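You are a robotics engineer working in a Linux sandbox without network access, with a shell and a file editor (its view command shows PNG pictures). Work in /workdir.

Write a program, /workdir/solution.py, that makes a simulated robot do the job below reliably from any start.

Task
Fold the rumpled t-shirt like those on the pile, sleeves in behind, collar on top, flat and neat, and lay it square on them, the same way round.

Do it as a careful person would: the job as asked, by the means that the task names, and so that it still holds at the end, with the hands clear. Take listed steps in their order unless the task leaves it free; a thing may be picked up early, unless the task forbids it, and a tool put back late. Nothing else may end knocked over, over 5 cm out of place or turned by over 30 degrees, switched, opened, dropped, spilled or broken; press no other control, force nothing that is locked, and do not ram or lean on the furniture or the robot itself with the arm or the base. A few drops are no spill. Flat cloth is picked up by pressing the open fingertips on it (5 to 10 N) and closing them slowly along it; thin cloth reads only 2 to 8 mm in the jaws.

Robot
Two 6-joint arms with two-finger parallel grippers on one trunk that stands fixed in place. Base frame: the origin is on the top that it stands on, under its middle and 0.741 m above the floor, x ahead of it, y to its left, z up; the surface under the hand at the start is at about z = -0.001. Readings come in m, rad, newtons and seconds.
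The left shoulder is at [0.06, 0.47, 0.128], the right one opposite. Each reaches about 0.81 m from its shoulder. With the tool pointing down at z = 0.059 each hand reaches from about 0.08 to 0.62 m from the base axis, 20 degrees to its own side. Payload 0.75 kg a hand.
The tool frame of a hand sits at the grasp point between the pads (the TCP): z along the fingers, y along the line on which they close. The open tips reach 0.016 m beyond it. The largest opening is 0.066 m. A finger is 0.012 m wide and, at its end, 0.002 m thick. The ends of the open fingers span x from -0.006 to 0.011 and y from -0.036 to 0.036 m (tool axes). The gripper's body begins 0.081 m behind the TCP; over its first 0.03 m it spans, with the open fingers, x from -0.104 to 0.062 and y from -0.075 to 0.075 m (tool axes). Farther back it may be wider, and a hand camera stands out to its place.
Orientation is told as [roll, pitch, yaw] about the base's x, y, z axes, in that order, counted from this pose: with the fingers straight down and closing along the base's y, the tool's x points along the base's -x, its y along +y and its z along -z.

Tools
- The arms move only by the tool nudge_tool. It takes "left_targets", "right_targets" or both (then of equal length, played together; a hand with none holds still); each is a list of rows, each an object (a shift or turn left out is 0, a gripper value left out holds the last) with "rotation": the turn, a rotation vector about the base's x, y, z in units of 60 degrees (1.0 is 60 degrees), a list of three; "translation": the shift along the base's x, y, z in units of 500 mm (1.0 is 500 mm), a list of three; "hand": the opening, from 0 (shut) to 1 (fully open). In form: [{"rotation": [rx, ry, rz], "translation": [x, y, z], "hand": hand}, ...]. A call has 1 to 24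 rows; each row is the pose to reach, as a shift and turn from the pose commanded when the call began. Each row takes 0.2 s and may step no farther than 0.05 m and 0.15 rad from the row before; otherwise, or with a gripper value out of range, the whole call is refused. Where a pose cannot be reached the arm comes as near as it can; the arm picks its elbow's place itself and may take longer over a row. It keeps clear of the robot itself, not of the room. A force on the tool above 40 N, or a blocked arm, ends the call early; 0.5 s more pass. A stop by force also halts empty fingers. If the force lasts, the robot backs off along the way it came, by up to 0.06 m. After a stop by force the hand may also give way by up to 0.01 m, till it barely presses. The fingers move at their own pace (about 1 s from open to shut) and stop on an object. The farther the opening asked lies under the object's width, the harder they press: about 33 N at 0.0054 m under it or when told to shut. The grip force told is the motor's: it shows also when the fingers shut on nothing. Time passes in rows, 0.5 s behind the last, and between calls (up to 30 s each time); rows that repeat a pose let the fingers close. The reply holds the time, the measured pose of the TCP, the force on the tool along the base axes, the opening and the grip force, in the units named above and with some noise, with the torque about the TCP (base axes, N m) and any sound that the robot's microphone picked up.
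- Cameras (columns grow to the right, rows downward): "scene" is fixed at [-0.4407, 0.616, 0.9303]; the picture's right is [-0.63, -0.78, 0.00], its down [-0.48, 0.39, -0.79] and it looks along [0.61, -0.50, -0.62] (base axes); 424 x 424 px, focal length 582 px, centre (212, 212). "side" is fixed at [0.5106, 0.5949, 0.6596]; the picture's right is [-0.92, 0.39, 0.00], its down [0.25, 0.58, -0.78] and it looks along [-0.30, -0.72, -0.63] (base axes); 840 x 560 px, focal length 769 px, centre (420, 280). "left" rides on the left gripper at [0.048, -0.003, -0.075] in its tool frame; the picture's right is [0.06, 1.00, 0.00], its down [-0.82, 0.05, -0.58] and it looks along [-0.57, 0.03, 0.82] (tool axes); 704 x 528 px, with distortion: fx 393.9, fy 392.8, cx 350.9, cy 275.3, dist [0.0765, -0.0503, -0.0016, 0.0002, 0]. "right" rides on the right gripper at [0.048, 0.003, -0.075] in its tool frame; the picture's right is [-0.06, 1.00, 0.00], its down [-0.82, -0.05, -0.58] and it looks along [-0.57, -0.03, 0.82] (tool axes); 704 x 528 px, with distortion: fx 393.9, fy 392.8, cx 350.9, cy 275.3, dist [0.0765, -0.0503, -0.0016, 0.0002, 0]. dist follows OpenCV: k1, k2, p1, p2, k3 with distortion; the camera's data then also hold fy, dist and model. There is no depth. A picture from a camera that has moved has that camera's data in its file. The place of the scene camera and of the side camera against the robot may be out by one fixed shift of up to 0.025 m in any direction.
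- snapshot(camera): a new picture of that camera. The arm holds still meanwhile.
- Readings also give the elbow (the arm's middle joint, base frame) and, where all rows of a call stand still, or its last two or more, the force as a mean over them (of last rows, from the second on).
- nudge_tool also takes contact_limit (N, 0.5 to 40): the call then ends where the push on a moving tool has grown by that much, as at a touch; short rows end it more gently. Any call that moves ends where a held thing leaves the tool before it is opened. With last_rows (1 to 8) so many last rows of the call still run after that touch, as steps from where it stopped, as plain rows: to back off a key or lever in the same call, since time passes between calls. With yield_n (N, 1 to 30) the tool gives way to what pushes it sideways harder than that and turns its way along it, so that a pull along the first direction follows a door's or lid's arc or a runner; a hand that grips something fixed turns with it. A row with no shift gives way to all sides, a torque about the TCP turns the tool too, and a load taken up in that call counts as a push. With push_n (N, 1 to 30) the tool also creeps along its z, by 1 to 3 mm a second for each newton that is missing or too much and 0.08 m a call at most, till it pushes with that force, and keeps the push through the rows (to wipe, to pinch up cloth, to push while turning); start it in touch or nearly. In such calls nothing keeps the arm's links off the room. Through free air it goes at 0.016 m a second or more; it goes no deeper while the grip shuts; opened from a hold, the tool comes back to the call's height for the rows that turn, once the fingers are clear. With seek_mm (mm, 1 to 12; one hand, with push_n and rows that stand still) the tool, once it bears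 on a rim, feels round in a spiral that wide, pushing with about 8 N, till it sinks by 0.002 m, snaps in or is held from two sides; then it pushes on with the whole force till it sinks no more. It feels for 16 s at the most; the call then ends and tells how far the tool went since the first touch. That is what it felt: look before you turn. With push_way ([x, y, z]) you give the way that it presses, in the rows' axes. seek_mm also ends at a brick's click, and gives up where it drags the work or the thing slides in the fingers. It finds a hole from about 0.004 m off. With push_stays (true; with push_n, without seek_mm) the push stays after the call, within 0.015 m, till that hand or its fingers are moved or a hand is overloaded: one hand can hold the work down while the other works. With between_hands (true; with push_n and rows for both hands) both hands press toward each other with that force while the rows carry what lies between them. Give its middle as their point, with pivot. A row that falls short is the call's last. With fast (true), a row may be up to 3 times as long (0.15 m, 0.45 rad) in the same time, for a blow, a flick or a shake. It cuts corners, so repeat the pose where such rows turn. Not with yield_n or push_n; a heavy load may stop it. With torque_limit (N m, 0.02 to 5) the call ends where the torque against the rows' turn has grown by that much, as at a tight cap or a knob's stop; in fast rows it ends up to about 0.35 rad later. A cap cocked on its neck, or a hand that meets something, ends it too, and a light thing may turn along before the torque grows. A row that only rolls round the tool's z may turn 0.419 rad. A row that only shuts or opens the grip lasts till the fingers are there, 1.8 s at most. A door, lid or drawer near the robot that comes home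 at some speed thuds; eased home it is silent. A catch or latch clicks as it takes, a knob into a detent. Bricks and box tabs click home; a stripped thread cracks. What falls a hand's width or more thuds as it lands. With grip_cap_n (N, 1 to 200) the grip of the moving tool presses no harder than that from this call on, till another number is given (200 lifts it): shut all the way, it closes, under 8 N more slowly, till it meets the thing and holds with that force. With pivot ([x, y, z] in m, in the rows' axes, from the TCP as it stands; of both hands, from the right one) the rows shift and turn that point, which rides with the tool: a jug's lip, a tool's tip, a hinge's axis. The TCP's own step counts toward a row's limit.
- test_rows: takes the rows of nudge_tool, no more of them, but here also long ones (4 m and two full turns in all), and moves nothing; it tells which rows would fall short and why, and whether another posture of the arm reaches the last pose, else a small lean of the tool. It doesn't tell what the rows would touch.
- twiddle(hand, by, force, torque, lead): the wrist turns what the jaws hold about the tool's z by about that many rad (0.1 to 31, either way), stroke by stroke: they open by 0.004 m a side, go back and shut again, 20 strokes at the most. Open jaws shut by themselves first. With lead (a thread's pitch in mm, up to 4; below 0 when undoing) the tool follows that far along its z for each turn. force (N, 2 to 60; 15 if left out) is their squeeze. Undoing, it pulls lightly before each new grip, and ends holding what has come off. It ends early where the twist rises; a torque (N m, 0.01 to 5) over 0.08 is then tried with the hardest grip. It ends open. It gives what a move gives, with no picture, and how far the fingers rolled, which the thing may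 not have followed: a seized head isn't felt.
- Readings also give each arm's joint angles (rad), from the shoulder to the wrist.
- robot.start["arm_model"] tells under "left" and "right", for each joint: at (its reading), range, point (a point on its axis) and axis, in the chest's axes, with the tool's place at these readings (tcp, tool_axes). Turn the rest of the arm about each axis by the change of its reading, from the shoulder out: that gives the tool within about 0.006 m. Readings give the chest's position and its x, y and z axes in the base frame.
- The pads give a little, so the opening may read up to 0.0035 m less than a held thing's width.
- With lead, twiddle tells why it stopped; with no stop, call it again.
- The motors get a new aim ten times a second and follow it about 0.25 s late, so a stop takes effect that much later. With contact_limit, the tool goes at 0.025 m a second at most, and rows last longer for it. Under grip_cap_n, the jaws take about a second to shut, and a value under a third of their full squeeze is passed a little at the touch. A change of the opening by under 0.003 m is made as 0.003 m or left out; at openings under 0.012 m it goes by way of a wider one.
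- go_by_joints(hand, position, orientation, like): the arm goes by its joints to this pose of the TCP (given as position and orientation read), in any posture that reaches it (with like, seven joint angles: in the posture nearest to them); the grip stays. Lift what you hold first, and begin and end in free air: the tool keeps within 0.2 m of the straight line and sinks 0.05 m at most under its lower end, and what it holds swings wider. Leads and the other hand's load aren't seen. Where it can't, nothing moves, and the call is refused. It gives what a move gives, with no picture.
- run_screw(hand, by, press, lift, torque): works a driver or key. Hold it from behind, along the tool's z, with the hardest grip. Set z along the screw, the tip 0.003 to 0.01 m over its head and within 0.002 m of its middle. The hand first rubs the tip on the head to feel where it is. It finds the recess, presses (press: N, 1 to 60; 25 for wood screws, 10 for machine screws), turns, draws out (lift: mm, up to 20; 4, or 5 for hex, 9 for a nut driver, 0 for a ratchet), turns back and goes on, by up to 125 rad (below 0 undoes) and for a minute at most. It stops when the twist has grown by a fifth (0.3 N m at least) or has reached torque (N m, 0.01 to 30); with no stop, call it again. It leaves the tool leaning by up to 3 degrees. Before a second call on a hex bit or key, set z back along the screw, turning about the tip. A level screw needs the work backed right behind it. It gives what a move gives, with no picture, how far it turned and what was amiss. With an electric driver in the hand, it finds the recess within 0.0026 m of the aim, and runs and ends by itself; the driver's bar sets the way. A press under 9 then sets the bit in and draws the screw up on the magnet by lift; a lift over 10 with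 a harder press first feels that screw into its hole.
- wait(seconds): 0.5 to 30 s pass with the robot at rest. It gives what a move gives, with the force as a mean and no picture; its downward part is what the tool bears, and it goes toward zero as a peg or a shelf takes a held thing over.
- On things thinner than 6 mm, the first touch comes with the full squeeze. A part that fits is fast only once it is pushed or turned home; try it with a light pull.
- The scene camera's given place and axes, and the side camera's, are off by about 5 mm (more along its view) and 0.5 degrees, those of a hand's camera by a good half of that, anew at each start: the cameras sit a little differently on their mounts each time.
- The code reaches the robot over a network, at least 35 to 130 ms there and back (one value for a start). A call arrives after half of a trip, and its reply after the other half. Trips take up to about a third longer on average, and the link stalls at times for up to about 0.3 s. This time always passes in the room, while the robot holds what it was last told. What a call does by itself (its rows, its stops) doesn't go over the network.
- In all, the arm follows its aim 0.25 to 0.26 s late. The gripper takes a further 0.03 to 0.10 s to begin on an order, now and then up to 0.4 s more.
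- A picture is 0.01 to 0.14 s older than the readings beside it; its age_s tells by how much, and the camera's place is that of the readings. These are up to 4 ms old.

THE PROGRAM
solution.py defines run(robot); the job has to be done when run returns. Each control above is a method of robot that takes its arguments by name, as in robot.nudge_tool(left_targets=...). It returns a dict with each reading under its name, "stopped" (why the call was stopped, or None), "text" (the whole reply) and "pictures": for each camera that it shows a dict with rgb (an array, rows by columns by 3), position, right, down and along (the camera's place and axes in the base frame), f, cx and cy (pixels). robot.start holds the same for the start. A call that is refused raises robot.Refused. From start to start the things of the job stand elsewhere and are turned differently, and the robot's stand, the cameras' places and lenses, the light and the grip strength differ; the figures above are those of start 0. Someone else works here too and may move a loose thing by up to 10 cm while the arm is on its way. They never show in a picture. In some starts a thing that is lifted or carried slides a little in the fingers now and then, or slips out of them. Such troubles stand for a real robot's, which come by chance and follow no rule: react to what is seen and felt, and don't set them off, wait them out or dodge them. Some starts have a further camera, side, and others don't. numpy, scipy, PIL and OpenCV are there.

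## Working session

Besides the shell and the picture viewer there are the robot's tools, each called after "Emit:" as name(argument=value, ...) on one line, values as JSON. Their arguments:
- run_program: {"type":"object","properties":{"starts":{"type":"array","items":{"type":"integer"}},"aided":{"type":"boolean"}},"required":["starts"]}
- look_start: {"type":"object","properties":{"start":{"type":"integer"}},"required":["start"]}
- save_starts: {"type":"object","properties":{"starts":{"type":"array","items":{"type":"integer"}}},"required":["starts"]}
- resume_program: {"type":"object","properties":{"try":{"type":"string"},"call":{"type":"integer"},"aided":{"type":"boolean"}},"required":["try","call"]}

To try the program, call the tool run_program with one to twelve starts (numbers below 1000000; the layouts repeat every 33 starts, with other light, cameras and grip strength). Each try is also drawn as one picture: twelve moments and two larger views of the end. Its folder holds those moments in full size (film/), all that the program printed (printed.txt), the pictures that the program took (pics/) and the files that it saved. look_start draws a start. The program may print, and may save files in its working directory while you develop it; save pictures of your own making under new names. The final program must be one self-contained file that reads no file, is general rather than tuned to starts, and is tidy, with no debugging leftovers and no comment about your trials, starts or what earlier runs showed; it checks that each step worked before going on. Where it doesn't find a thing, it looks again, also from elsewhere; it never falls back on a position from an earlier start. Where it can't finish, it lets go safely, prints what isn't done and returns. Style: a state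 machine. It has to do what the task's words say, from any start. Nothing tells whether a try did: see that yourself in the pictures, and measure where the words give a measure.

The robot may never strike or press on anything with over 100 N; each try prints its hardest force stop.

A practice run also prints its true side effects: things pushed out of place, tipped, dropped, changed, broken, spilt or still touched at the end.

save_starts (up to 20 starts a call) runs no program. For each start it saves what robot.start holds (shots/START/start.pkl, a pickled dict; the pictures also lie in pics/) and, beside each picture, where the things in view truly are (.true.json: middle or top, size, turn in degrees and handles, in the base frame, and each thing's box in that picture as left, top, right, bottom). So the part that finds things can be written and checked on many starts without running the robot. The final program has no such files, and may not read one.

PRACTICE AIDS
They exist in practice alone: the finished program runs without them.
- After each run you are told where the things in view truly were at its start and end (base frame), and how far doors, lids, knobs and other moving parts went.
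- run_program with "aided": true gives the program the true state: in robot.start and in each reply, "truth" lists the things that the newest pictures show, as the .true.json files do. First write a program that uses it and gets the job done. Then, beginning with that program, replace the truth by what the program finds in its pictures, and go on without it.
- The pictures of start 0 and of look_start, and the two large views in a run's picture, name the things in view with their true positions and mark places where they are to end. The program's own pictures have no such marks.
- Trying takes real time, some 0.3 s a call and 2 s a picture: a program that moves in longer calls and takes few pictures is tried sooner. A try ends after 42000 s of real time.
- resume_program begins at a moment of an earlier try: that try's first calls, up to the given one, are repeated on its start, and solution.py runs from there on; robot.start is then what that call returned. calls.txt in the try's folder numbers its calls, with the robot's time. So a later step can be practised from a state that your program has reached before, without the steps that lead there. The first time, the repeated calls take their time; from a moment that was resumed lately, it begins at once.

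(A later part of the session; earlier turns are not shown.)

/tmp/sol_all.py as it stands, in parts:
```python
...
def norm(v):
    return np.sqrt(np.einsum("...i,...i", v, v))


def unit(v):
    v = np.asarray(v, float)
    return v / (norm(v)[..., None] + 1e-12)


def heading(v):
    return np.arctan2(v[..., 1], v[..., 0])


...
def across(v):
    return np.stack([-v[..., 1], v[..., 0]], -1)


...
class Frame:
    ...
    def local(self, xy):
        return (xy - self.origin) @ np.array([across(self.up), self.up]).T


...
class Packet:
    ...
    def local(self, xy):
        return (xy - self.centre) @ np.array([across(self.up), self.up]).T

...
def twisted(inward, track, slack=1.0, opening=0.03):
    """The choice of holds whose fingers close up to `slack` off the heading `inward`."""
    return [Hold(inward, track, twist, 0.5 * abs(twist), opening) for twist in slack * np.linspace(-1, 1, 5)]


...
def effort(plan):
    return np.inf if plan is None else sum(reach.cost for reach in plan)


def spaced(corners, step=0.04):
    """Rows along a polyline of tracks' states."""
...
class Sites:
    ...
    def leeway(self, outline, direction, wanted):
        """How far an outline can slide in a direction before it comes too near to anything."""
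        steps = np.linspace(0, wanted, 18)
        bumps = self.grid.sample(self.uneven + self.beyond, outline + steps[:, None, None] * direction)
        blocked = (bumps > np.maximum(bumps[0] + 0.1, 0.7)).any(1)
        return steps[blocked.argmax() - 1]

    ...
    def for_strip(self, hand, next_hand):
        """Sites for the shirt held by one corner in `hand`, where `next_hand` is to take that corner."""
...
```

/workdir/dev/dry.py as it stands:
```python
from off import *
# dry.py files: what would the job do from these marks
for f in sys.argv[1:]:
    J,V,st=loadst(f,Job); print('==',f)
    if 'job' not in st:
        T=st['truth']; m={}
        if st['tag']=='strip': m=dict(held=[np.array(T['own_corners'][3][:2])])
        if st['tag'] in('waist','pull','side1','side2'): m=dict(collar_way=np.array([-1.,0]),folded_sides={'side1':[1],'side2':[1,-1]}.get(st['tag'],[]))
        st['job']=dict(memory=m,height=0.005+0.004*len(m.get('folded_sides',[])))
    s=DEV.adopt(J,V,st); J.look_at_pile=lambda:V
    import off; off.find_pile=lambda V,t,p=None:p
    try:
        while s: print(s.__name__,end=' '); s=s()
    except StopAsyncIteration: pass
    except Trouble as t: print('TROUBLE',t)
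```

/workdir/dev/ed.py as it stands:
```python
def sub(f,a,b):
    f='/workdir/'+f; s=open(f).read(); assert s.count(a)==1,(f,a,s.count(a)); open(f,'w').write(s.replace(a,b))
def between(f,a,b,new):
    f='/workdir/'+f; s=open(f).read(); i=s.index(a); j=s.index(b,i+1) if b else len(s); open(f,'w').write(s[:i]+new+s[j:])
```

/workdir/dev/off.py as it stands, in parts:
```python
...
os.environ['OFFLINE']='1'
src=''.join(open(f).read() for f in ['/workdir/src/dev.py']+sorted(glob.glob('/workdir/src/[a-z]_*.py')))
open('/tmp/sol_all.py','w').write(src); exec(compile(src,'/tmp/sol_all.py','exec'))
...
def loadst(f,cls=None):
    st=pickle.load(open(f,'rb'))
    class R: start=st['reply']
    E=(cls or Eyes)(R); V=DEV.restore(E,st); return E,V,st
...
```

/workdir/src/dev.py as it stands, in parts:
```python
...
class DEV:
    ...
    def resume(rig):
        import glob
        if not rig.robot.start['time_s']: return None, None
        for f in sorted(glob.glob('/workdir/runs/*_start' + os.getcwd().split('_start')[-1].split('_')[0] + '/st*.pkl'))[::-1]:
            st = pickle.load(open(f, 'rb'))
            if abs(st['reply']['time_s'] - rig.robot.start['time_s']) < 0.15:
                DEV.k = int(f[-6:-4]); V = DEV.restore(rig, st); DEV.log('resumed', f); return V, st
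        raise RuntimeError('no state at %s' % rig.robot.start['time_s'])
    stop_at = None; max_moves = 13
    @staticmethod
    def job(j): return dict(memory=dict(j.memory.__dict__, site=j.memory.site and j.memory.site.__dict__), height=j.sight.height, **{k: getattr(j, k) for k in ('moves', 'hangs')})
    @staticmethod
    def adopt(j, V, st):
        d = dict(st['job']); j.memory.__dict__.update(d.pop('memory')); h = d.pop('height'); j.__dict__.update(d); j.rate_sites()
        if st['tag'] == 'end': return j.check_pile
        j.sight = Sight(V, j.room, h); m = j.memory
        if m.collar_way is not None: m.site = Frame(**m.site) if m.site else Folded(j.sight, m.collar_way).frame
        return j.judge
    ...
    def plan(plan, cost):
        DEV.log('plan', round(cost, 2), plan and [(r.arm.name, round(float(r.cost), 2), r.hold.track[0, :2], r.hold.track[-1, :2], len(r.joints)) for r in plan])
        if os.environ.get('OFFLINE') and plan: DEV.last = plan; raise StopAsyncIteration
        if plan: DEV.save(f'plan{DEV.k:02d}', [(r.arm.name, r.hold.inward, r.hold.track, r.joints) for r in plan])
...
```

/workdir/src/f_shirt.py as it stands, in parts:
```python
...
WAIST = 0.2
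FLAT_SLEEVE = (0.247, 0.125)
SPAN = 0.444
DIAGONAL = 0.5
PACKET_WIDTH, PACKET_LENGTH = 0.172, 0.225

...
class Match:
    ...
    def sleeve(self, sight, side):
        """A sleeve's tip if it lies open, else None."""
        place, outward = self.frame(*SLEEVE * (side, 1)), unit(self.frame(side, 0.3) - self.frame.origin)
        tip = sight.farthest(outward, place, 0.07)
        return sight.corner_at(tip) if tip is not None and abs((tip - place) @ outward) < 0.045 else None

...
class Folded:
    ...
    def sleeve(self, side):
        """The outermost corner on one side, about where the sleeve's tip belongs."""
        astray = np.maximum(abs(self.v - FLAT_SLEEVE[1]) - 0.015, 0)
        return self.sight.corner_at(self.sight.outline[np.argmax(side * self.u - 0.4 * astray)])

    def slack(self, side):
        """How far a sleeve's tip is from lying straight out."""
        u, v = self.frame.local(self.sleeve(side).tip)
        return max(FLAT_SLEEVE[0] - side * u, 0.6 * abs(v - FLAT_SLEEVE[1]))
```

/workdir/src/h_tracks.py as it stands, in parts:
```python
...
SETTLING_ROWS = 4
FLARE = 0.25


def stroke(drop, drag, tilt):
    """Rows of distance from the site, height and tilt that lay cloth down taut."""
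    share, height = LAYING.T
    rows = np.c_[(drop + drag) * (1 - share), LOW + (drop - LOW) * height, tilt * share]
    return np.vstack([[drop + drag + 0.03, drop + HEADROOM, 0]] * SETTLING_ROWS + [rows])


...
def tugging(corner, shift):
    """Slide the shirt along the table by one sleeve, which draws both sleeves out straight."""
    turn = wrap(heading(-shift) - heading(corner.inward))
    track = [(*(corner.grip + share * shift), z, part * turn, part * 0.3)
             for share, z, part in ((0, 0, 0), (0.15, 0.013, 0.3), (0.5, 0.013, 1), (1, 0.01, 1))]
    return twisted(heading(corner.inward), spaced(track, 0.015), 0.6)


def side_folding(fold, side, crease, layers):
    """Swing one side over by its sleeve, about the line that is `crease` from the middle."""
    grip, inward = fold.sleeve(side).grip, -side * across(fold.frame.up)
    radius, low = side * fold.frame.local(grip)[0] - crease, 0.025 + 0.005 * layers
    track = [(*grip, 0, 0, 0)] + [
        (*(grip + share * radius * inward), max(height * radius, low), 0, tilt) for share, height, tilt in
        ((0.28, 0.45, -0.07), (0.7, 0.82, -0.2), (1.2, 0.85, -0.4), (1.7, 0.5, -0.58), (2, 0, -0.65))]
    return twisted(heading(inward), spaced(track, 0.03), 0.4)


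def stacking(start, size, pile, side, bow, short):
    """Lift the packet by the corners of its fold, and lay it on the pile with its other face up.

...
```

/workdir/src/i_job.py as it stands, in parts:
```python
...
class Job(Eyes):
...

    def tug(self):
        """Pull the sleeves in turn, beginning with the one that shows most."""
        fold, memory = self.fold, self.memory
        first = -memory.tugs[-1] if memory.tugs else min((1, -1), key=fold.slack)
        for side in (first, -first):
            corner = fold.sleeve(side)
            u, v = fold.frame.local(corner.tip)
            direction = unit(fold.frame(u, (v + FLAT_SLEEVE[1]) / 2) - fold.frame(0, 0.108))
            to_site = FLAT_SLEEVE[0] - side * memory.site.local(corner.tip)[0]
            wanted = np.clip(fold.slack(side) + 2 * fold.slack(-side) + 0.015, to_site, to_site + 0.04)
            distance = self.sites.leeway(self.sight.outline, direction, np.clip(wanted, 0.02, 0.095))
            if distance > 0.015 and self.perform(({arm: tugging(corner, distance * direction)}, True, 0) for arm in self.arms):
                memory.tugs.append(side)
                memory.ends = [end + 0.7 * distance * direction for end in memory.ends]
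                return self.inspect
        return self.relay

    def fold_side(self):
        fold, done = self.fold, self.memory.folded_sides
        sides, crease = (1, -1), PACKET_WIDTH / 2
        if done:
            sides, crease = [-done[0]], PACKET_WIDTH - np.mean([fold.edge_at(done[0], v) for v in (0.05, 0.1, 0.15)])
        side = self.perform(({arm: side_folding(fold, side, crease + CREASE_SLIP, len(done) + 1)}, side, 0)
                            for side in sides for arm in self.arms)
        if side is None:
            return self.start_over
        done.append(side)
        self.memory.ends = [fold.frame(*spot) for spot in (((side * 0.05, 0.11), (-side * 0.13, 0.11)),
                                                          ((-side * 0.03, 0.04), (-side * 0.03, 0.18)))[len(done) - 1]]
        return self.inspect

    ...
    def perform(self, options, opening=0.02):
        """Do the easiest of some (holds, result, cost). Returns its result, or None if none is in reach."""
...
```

```bash
cd /workdir/dev && python3 hm.py 7 ../runs/040_start7/st08.pkl $(ls ../runs/04[245689]_start7/st*.pkl); cat x.py | head -60; cat var.sh crop.py
```

```text
def _pop():
    if os.environ.get('OFFLINE'): return eval(os.environ.get('VAR', '{}'))
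    L = open('/workdir/dev/queue.txt').read().strip().split('\n'); open('/workdir/dev/queue.txt', 'w').write('\n'.join(L[1:] or L)); DEV.log('VAR', L[0]); return eval(L[0])
VAR = _pop()
def _carry(self, plan):
    n = len(plan[0].joints); cuts = [2] + [n - k for k in VAR.get('film', [])] + [n]
    for a, b in zip(cuts, cuts[1:]):
        ok = self.play({r.arm: [(q, 0.0) for q in r.joints[a:b]] for r in plan})
        if VAR.get('film'): DEV.shots(self, ['side', 'scene'])
    return ok
Hands.carry = _carry

def stacking(start, length, pile, side, tilt, bow):
    G = VAR.get
    half, inset, diag, drag = G('half', 0.055), G('inset', 0.017), G('diag', 0.0), G('drag', 0.01)
    wide = 2 * half + G('stretch', 0.0)
    goal = Frame(pile.centre - length / 2 * pile.up, pile.up)
    if G('collar'):
        start, goal, side = Frame(start(0, length), -start.up), Frame(goal(0, length), -goal.up), -side
    first, last = swing_of(side * across(start.up)), swing_of(-side * across(goal.up))
    lift = G('lift', ((inset, 0, tilt), (0.05, 0.09, tilt), (0.12, 0.16, tilt / 2), (0.18, 0.2, 0), (0.18, 0.26, 0)))
    R = length - inset
    lay = [(length + drag + 0.01, R + 0.055, 0)] * (SETTLING_ROWS + 3) + [
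        (G('end', inset) + (length + drag - G('end', inset)) * (1 - s), G('low', 0.065) + (R + 0.03 - G('low', 0.065)) * h, G('slant', -1.0) * s)
        for s, h in G('path', LAYING)]
    states = [(*start(0, v), z, first, slant, 2 * half) for v, z, slant in lift]
    states.append((*clear_of_post((start(0, 0.18) + goal(0, length)) / 2, bow), 0.28, (first + last) / 2, 0, wide))
    states += [(*goal(0, v), z, last, slant, wide) for v, z, slant in lay]
    tracks = both_tracks(states, side * G('splay', 0.6), 0.035)
    holds = []
    for s, track in zip((1, -1), tracks):
        k = np.minimum(np.maximum.accumulate(track[:, 2]) / 0.2, 1)
        track[:, 3] += s * side * diag * k
        track[:, 5] *= k + (1 - k) * G('splay0', 1.0)
        holds.append(Hold(heading(start.up) - s * side * diag, track, opening=G('opening', 0.046), slack=0.0, stiffness=0.3))
    return holds
#!/bin/bash
# var.sh run,run,.. : film + heightmaps
cd /workdir/dev; python3 crop.py $1 ${2:-scene}; cp ../pics/m.png ../pics/m2.png; fs=""; n=0; for r in ${1//,/ }; do fs="$fs $(ls ../runs/${r}*/st*.pkl | tail -1)"; n=$((n+1)); done; python3 hm.py $n $fs; python3 - <<EOP
import cv2,numpy as np
a=cv2.imread('../pics/m2.png');b=cv2.imread('../pics/m.png')
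w=b.shape[1]//$n;h=b.shape[0]//2
c=np.vstack([np.hstack([b[:h,k*w:(k+1)*w],b[h:,k*w:(k+1)*w]]) for k in range($n)])
cv2.imwrite('../pics/m.png',cv2.resize(np.hstack([a,c]),None,fx=0.78,fy=0.78,interpolation=cv2.INTER_AREA))
EOP
from off import *
# crop.py run cams : crops round the pile in fixed cameras
ims=[]
for run in sys.argv[1].split(','):
  E,V,st=loadst(sorted(glob.glob(f'/workdir/runs/{run}*/st*.pkl'))[-1]); n=0
  for cam in sys.argv[2:]:
    fs=sorted(glob.glob(f'/workdir/runs/{run}*/pics/*_{cam}.png')); fs=[f for f in fs if '/000_' not in f]; n=len(fs)
    for f in fs:
        c=json.load(open(f[:-3]+'json')); d=at(E.room.pile.centre,0.13)-c['position']; z=d@c['along']; u,v=c['cx']+c['f']*(d@c['right'])/z,c['cy']+c['f']*(d@c['down'])/z; s=300/(0.4*c['f']/z)
        ims.append(cv2.warpAffine(cv2.imread(f)[...,::-1],np.array([[s,0,150-s*u],[0,s,150-s*v]]),(300,300),flags=cv2.INTER_CUBIC))
tile(ims,n)
```

View /workdir/pics/m.png

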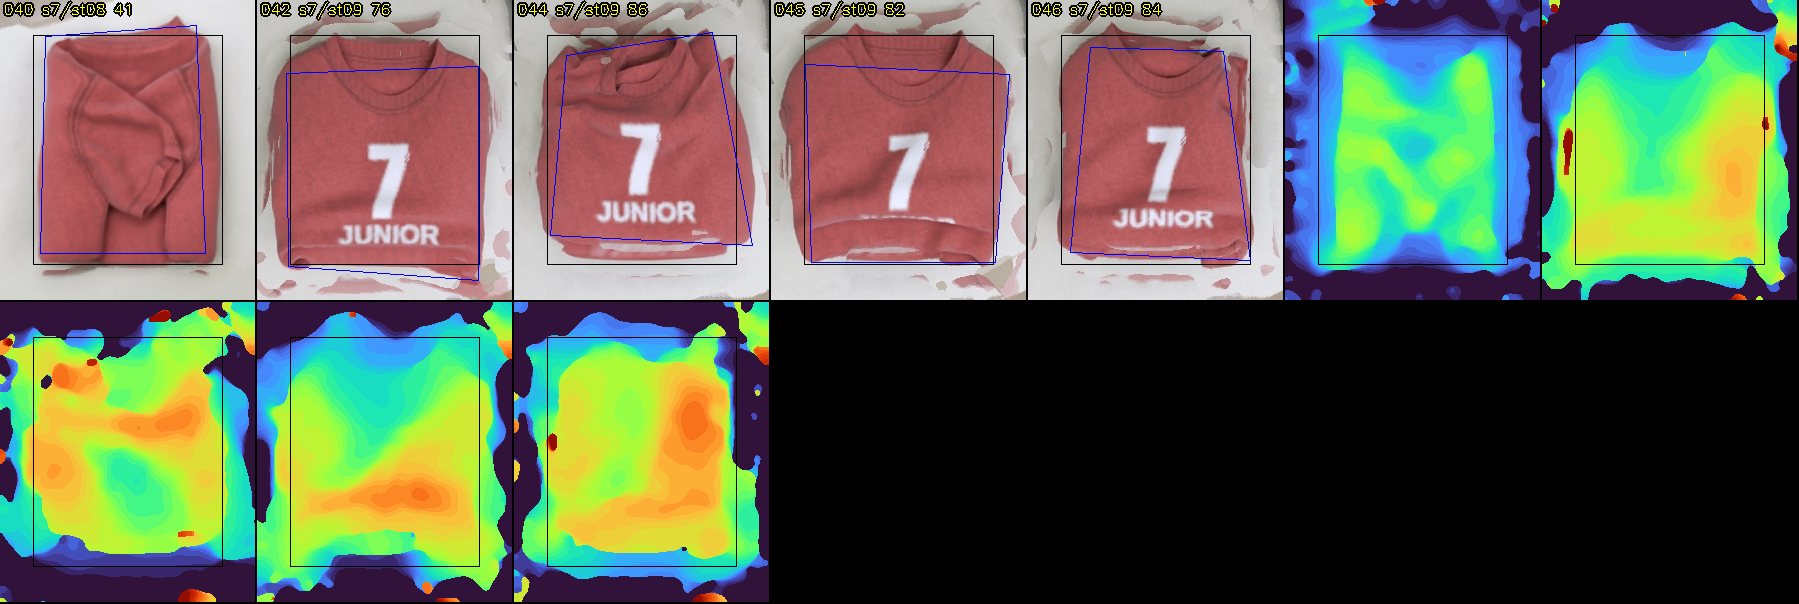

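```bash
cd /workdir/dev && cat > /tmp/e.py <<'E'
import sys; sys.path.insert(0,'/workdir/dev')
from ed import *
f='src/f_shirt.py'
sub(f,'FLAT_SLEEVE = (0.247, 0.125)','FLAT_SLEEVE = (0.247, 0.12)')
sub(f,'0.6 * abs(v - FLAT_SLEEVE[1]))','0.5 * abs(v - FLAT_SLEEVE[1]))')
f='src/h_tracks.py'
between(f,'def side_folding','def stacking','''def side_folding(fold, side, crease, layers):
    """Swing one side over by its sleeve, about the line that is `crease` from the middle."""
    u, v = fold.frame.local(fold.sleeve(side).grip)
    radius, low = side * u - crease, 0.025 + 0.005 * layers
    slant = ((FLAT_SLEEVE[1] - v) / 2 - TAPER) / 2
    track = [(*fold.frame(u, v), 0, 0, 0)] + [
        (*fold.frame(u - side * share * radius, v + share * slant), max(height * radius, low), 0, tilt)
        for share, height, tilt in ((0.28, 0.45, -0.07), (0.7, 0.82, -0.2), (1.2, 0.85, -0.4), (1.7, 0.5, -0.58), (2, 0, -0.65))]
    return twisted(heading(-side * across(fold.frame.up)), spaced(track, 0.03), 0.4)


''')
sub(f,'FLARE = 0.25\n','FLARE = 0.25\n# The sleeves are laid this much towards the waist, which narrows the shoulders; they widen again in the air.\nTAPER = 0.016\n')
sub('src/f_shirt.py','PACKET_WIDTH, PACKET_LENGTH = 0.172','PACKET_WIDTH, PACKET_LENGTH = 0.163')
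f='src/i_job.py'
between(f,'    def tug(self):','    def fold_side','''    def tug(self):
        """Pull the sleeves in turn, beginning with the one that shows well and has room."""
        fold, memory = self.fold, self.memory
        shifts = {}
        for side in (1, -1):
            tip = fold.sleeve(side).tip
            u, v = fold.frame.local(tip)
            direction = unit(fold.frame(u, (v + FLAT_SLEEVE[1]) / 2) - fold.frame(0, 0.105))
            to_site = FLAT_SLEEVE[0] - side * memory.site.local(tip)[0]
            wanted = np.clip(fold.slack(side) + 2 * fold.slack(-side) + 0.015, to_site, to_site + 0.04)
            shifts[side] = direction * self.sites.leeway(self.sight.outline, direction, np.clip(wanted, 0.02, 0.095))
        first = -memory.tugs[-1] if memory.tugs else max(shifts, key=lambda s: norm(shifts[s]) - 0.7 * fold.slack(s))
        for side in (first, -first):
            if norm(shifts[side]) > 0.012 and self.perform(
                    ({arm: tugging(fold.sleeve(side), shifts[side])}, True, 0) for arm in self.arms):
                memory.tugs.append(side)
                memory.ends = [end + 0.7 * shifts[side] for end in memory.ends]
                return self.inspect
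        return self.relay

''')
sub('src/dev.py',"max_moves = 13","max_moves = 14")
E
python3 /tmp/e.py; python3 dry.py ../runs/050_start15/st04.pkl ../runs/056*/st06.pkl ../runs/050_start25/st0{5,6,7}.pkl 2>&1 | cut -c1-220; cat > t19.py <<'E'
from off import *
# set_down offline
J,V,st=loadst('../runs/050_start29/st03.pkl',Job); DEV.adopt(J,V,st)
for arm in J.arms:
  for site,c in J.sites.for_strip(arm.side,-J.side)[:3]:
    b=spaced([(*site(0, v), z) for v, z, _ in stroke(DIAGONAL - 0.01, 0.04, 0)[:SETTLING_ROWS - 2:-1]]); print(arm.name,round(c,1),site.origin,site.up,effort(J.plan({arm:twisted(heading(site.up),b)})))
E
python3 t19.py; tail -5 ../runs/052*/moves.txt | cut -c1-330
```

```text
== ../runs/050_start15/st04.pkl
judge judge_half half [0.32  0.223 0.22 ] [0.191 0.105] [-0.202  0.089]
tug plan 0.02 [('right', 0.02, array([ 0.305, -0.388]), array([ 0.327, -0.47 ]), 9)]
== ../runs/056_start15/st06.pkl
judge judge_half half [0.323 0.22  0.216] [0.237 0.107] [-0.247  0.103]
fold_side plan 0.09 [('right', 0.09, array([0.216, 0.031]), array([ 0.265, -0.239]), 16)]
== ../runs/050_start25/st05.pkl
judge judge_half half [0.318 0.214 0.219] [0.248 0.116] [-0.239  0.09 ]
tug plan 0.01 [('left', 0.01, array([0.339, 0.072]), array([0.345, 0.108]), 7)]
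== ../runs/050_start25/st06.pkl
judge judge_sides sides [0.244 0.222] [0.126 0.187 0.211 0.184 0.123] [0.124 0.126 0.127 0.127 0.123]
fold_side plan 0.55 [('right', 0.55, array([0.337, 0.063]), array([ 0.291, -0.245]), 18)]
== ../runs/050_start25/st07.pkl
judge judge_sides sides [0.164 0.218] [0.084 0.084 0.085 0.083 0.079] [0.085 0.089 0.092 0.093 0.086]
stack plan 1.47 [('right', 1.24, array([ 0.209, -0.225]), array([0.21 , 0.075]), 47), ('left', 0.23, array([ 0.221, -0.091]), array([0.248, 0.216]), 47)]
left 1.4 [0.39  0.135] [-0.131  0.991] 0.8853082412619997
left 1.4 [0.375 0.165] [0. 1.] 1.0603411873198214
left 1.6 [0.375 0.12 ] [0. 1.] 0.9783481235289107
right 0.3 [ 0.285 -0.51 ] [-0.259  0.966] 1.5404627174600647
right 0.4 [ 0.255 -0.525] [-0.131  0.991] 1.5764478119421566
right 0.4 [-0.24  -0.285] [0.924 0.383] 1.276438192587418
[520 c118] t 219.4 1 {} | r [ 0.294 -0.27   0.009] err [2. 1. 4.] F [2.6, 1.4, 9.4] op 0.00 0.0016 5.5 | l [0.218 0.024 0.01 ] err [-0.  0.  4.] F [0.0, 2.8, 8.9] op 0.00 0.0038 7.0
[533 c119] t 220.7 1 {} | r [ 0.294 -0.27   0.009] err [1. 1. 4.] F [0.0, -0.4, 8.7] op 0.09 0.0049 0.0 | l [0.218 0.024 0.01 ] err [-0.  0.  4.] F [-1.4, 3.4, 8.2] op 0.09 0.0054 0.0
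[543 c120] t 221.6 1 {} | r [ 0.294 -0.27   0.009] err [2. 1. 4.] F [1.0, 0.2, 11.1] op 0.00 0.0 22.9 | l [0.218 0.024 0.01 ] err [-0.  1.  4.] F [-0.8, 2.7, 8.1] op 0.00 0.0028 29.0
[560 c121] t 224.0 9 {} | r [ 0.273 -0.275  0.298] err [ 1.  2. -7.] F [-0.4, -1.2, -4.7] op 0.00 0.0 22.7 | l [0.237 0.033 0.299] err [  2.  -0. -18.] F [0.8, -1.0, -3.4] op 0.00 0.0028 29.0
[598 c122] t 229.4 24 {} | r [ 0.098 -0.241  0.03 ] err [ 1. -3. -0.] F [2.1, -4.7, 2.0] op 0.00 0.0 22.7 | l [0.186 0.055 0.035] err [ 0.  4. -3.] F [0.9, -2.6, 0.9] op 0.00 0.0028 29.0
```

```bash
cd /workdir && wc -l src/*.py && cat dev/mk.sh
```

```text
  256 src/a_base.py
  294 src/b_vision.py
  149 src/c_motion.py
  196 src/d_hands.py
   92 src/dev.py
  123 src/e_look.py
  201 src/f_shirt.py
  137 src/g_place.py
  124 src/h_tracks.py
  335 src/i_job.py
 1907 total
#!/bin/sh
cd /workdir; cat src/dev.py src/[a-z]_*.py $(for f in "$@"; do echo dev/$f.py; done) > solution.py; python3 -m py_compile solution.py
```

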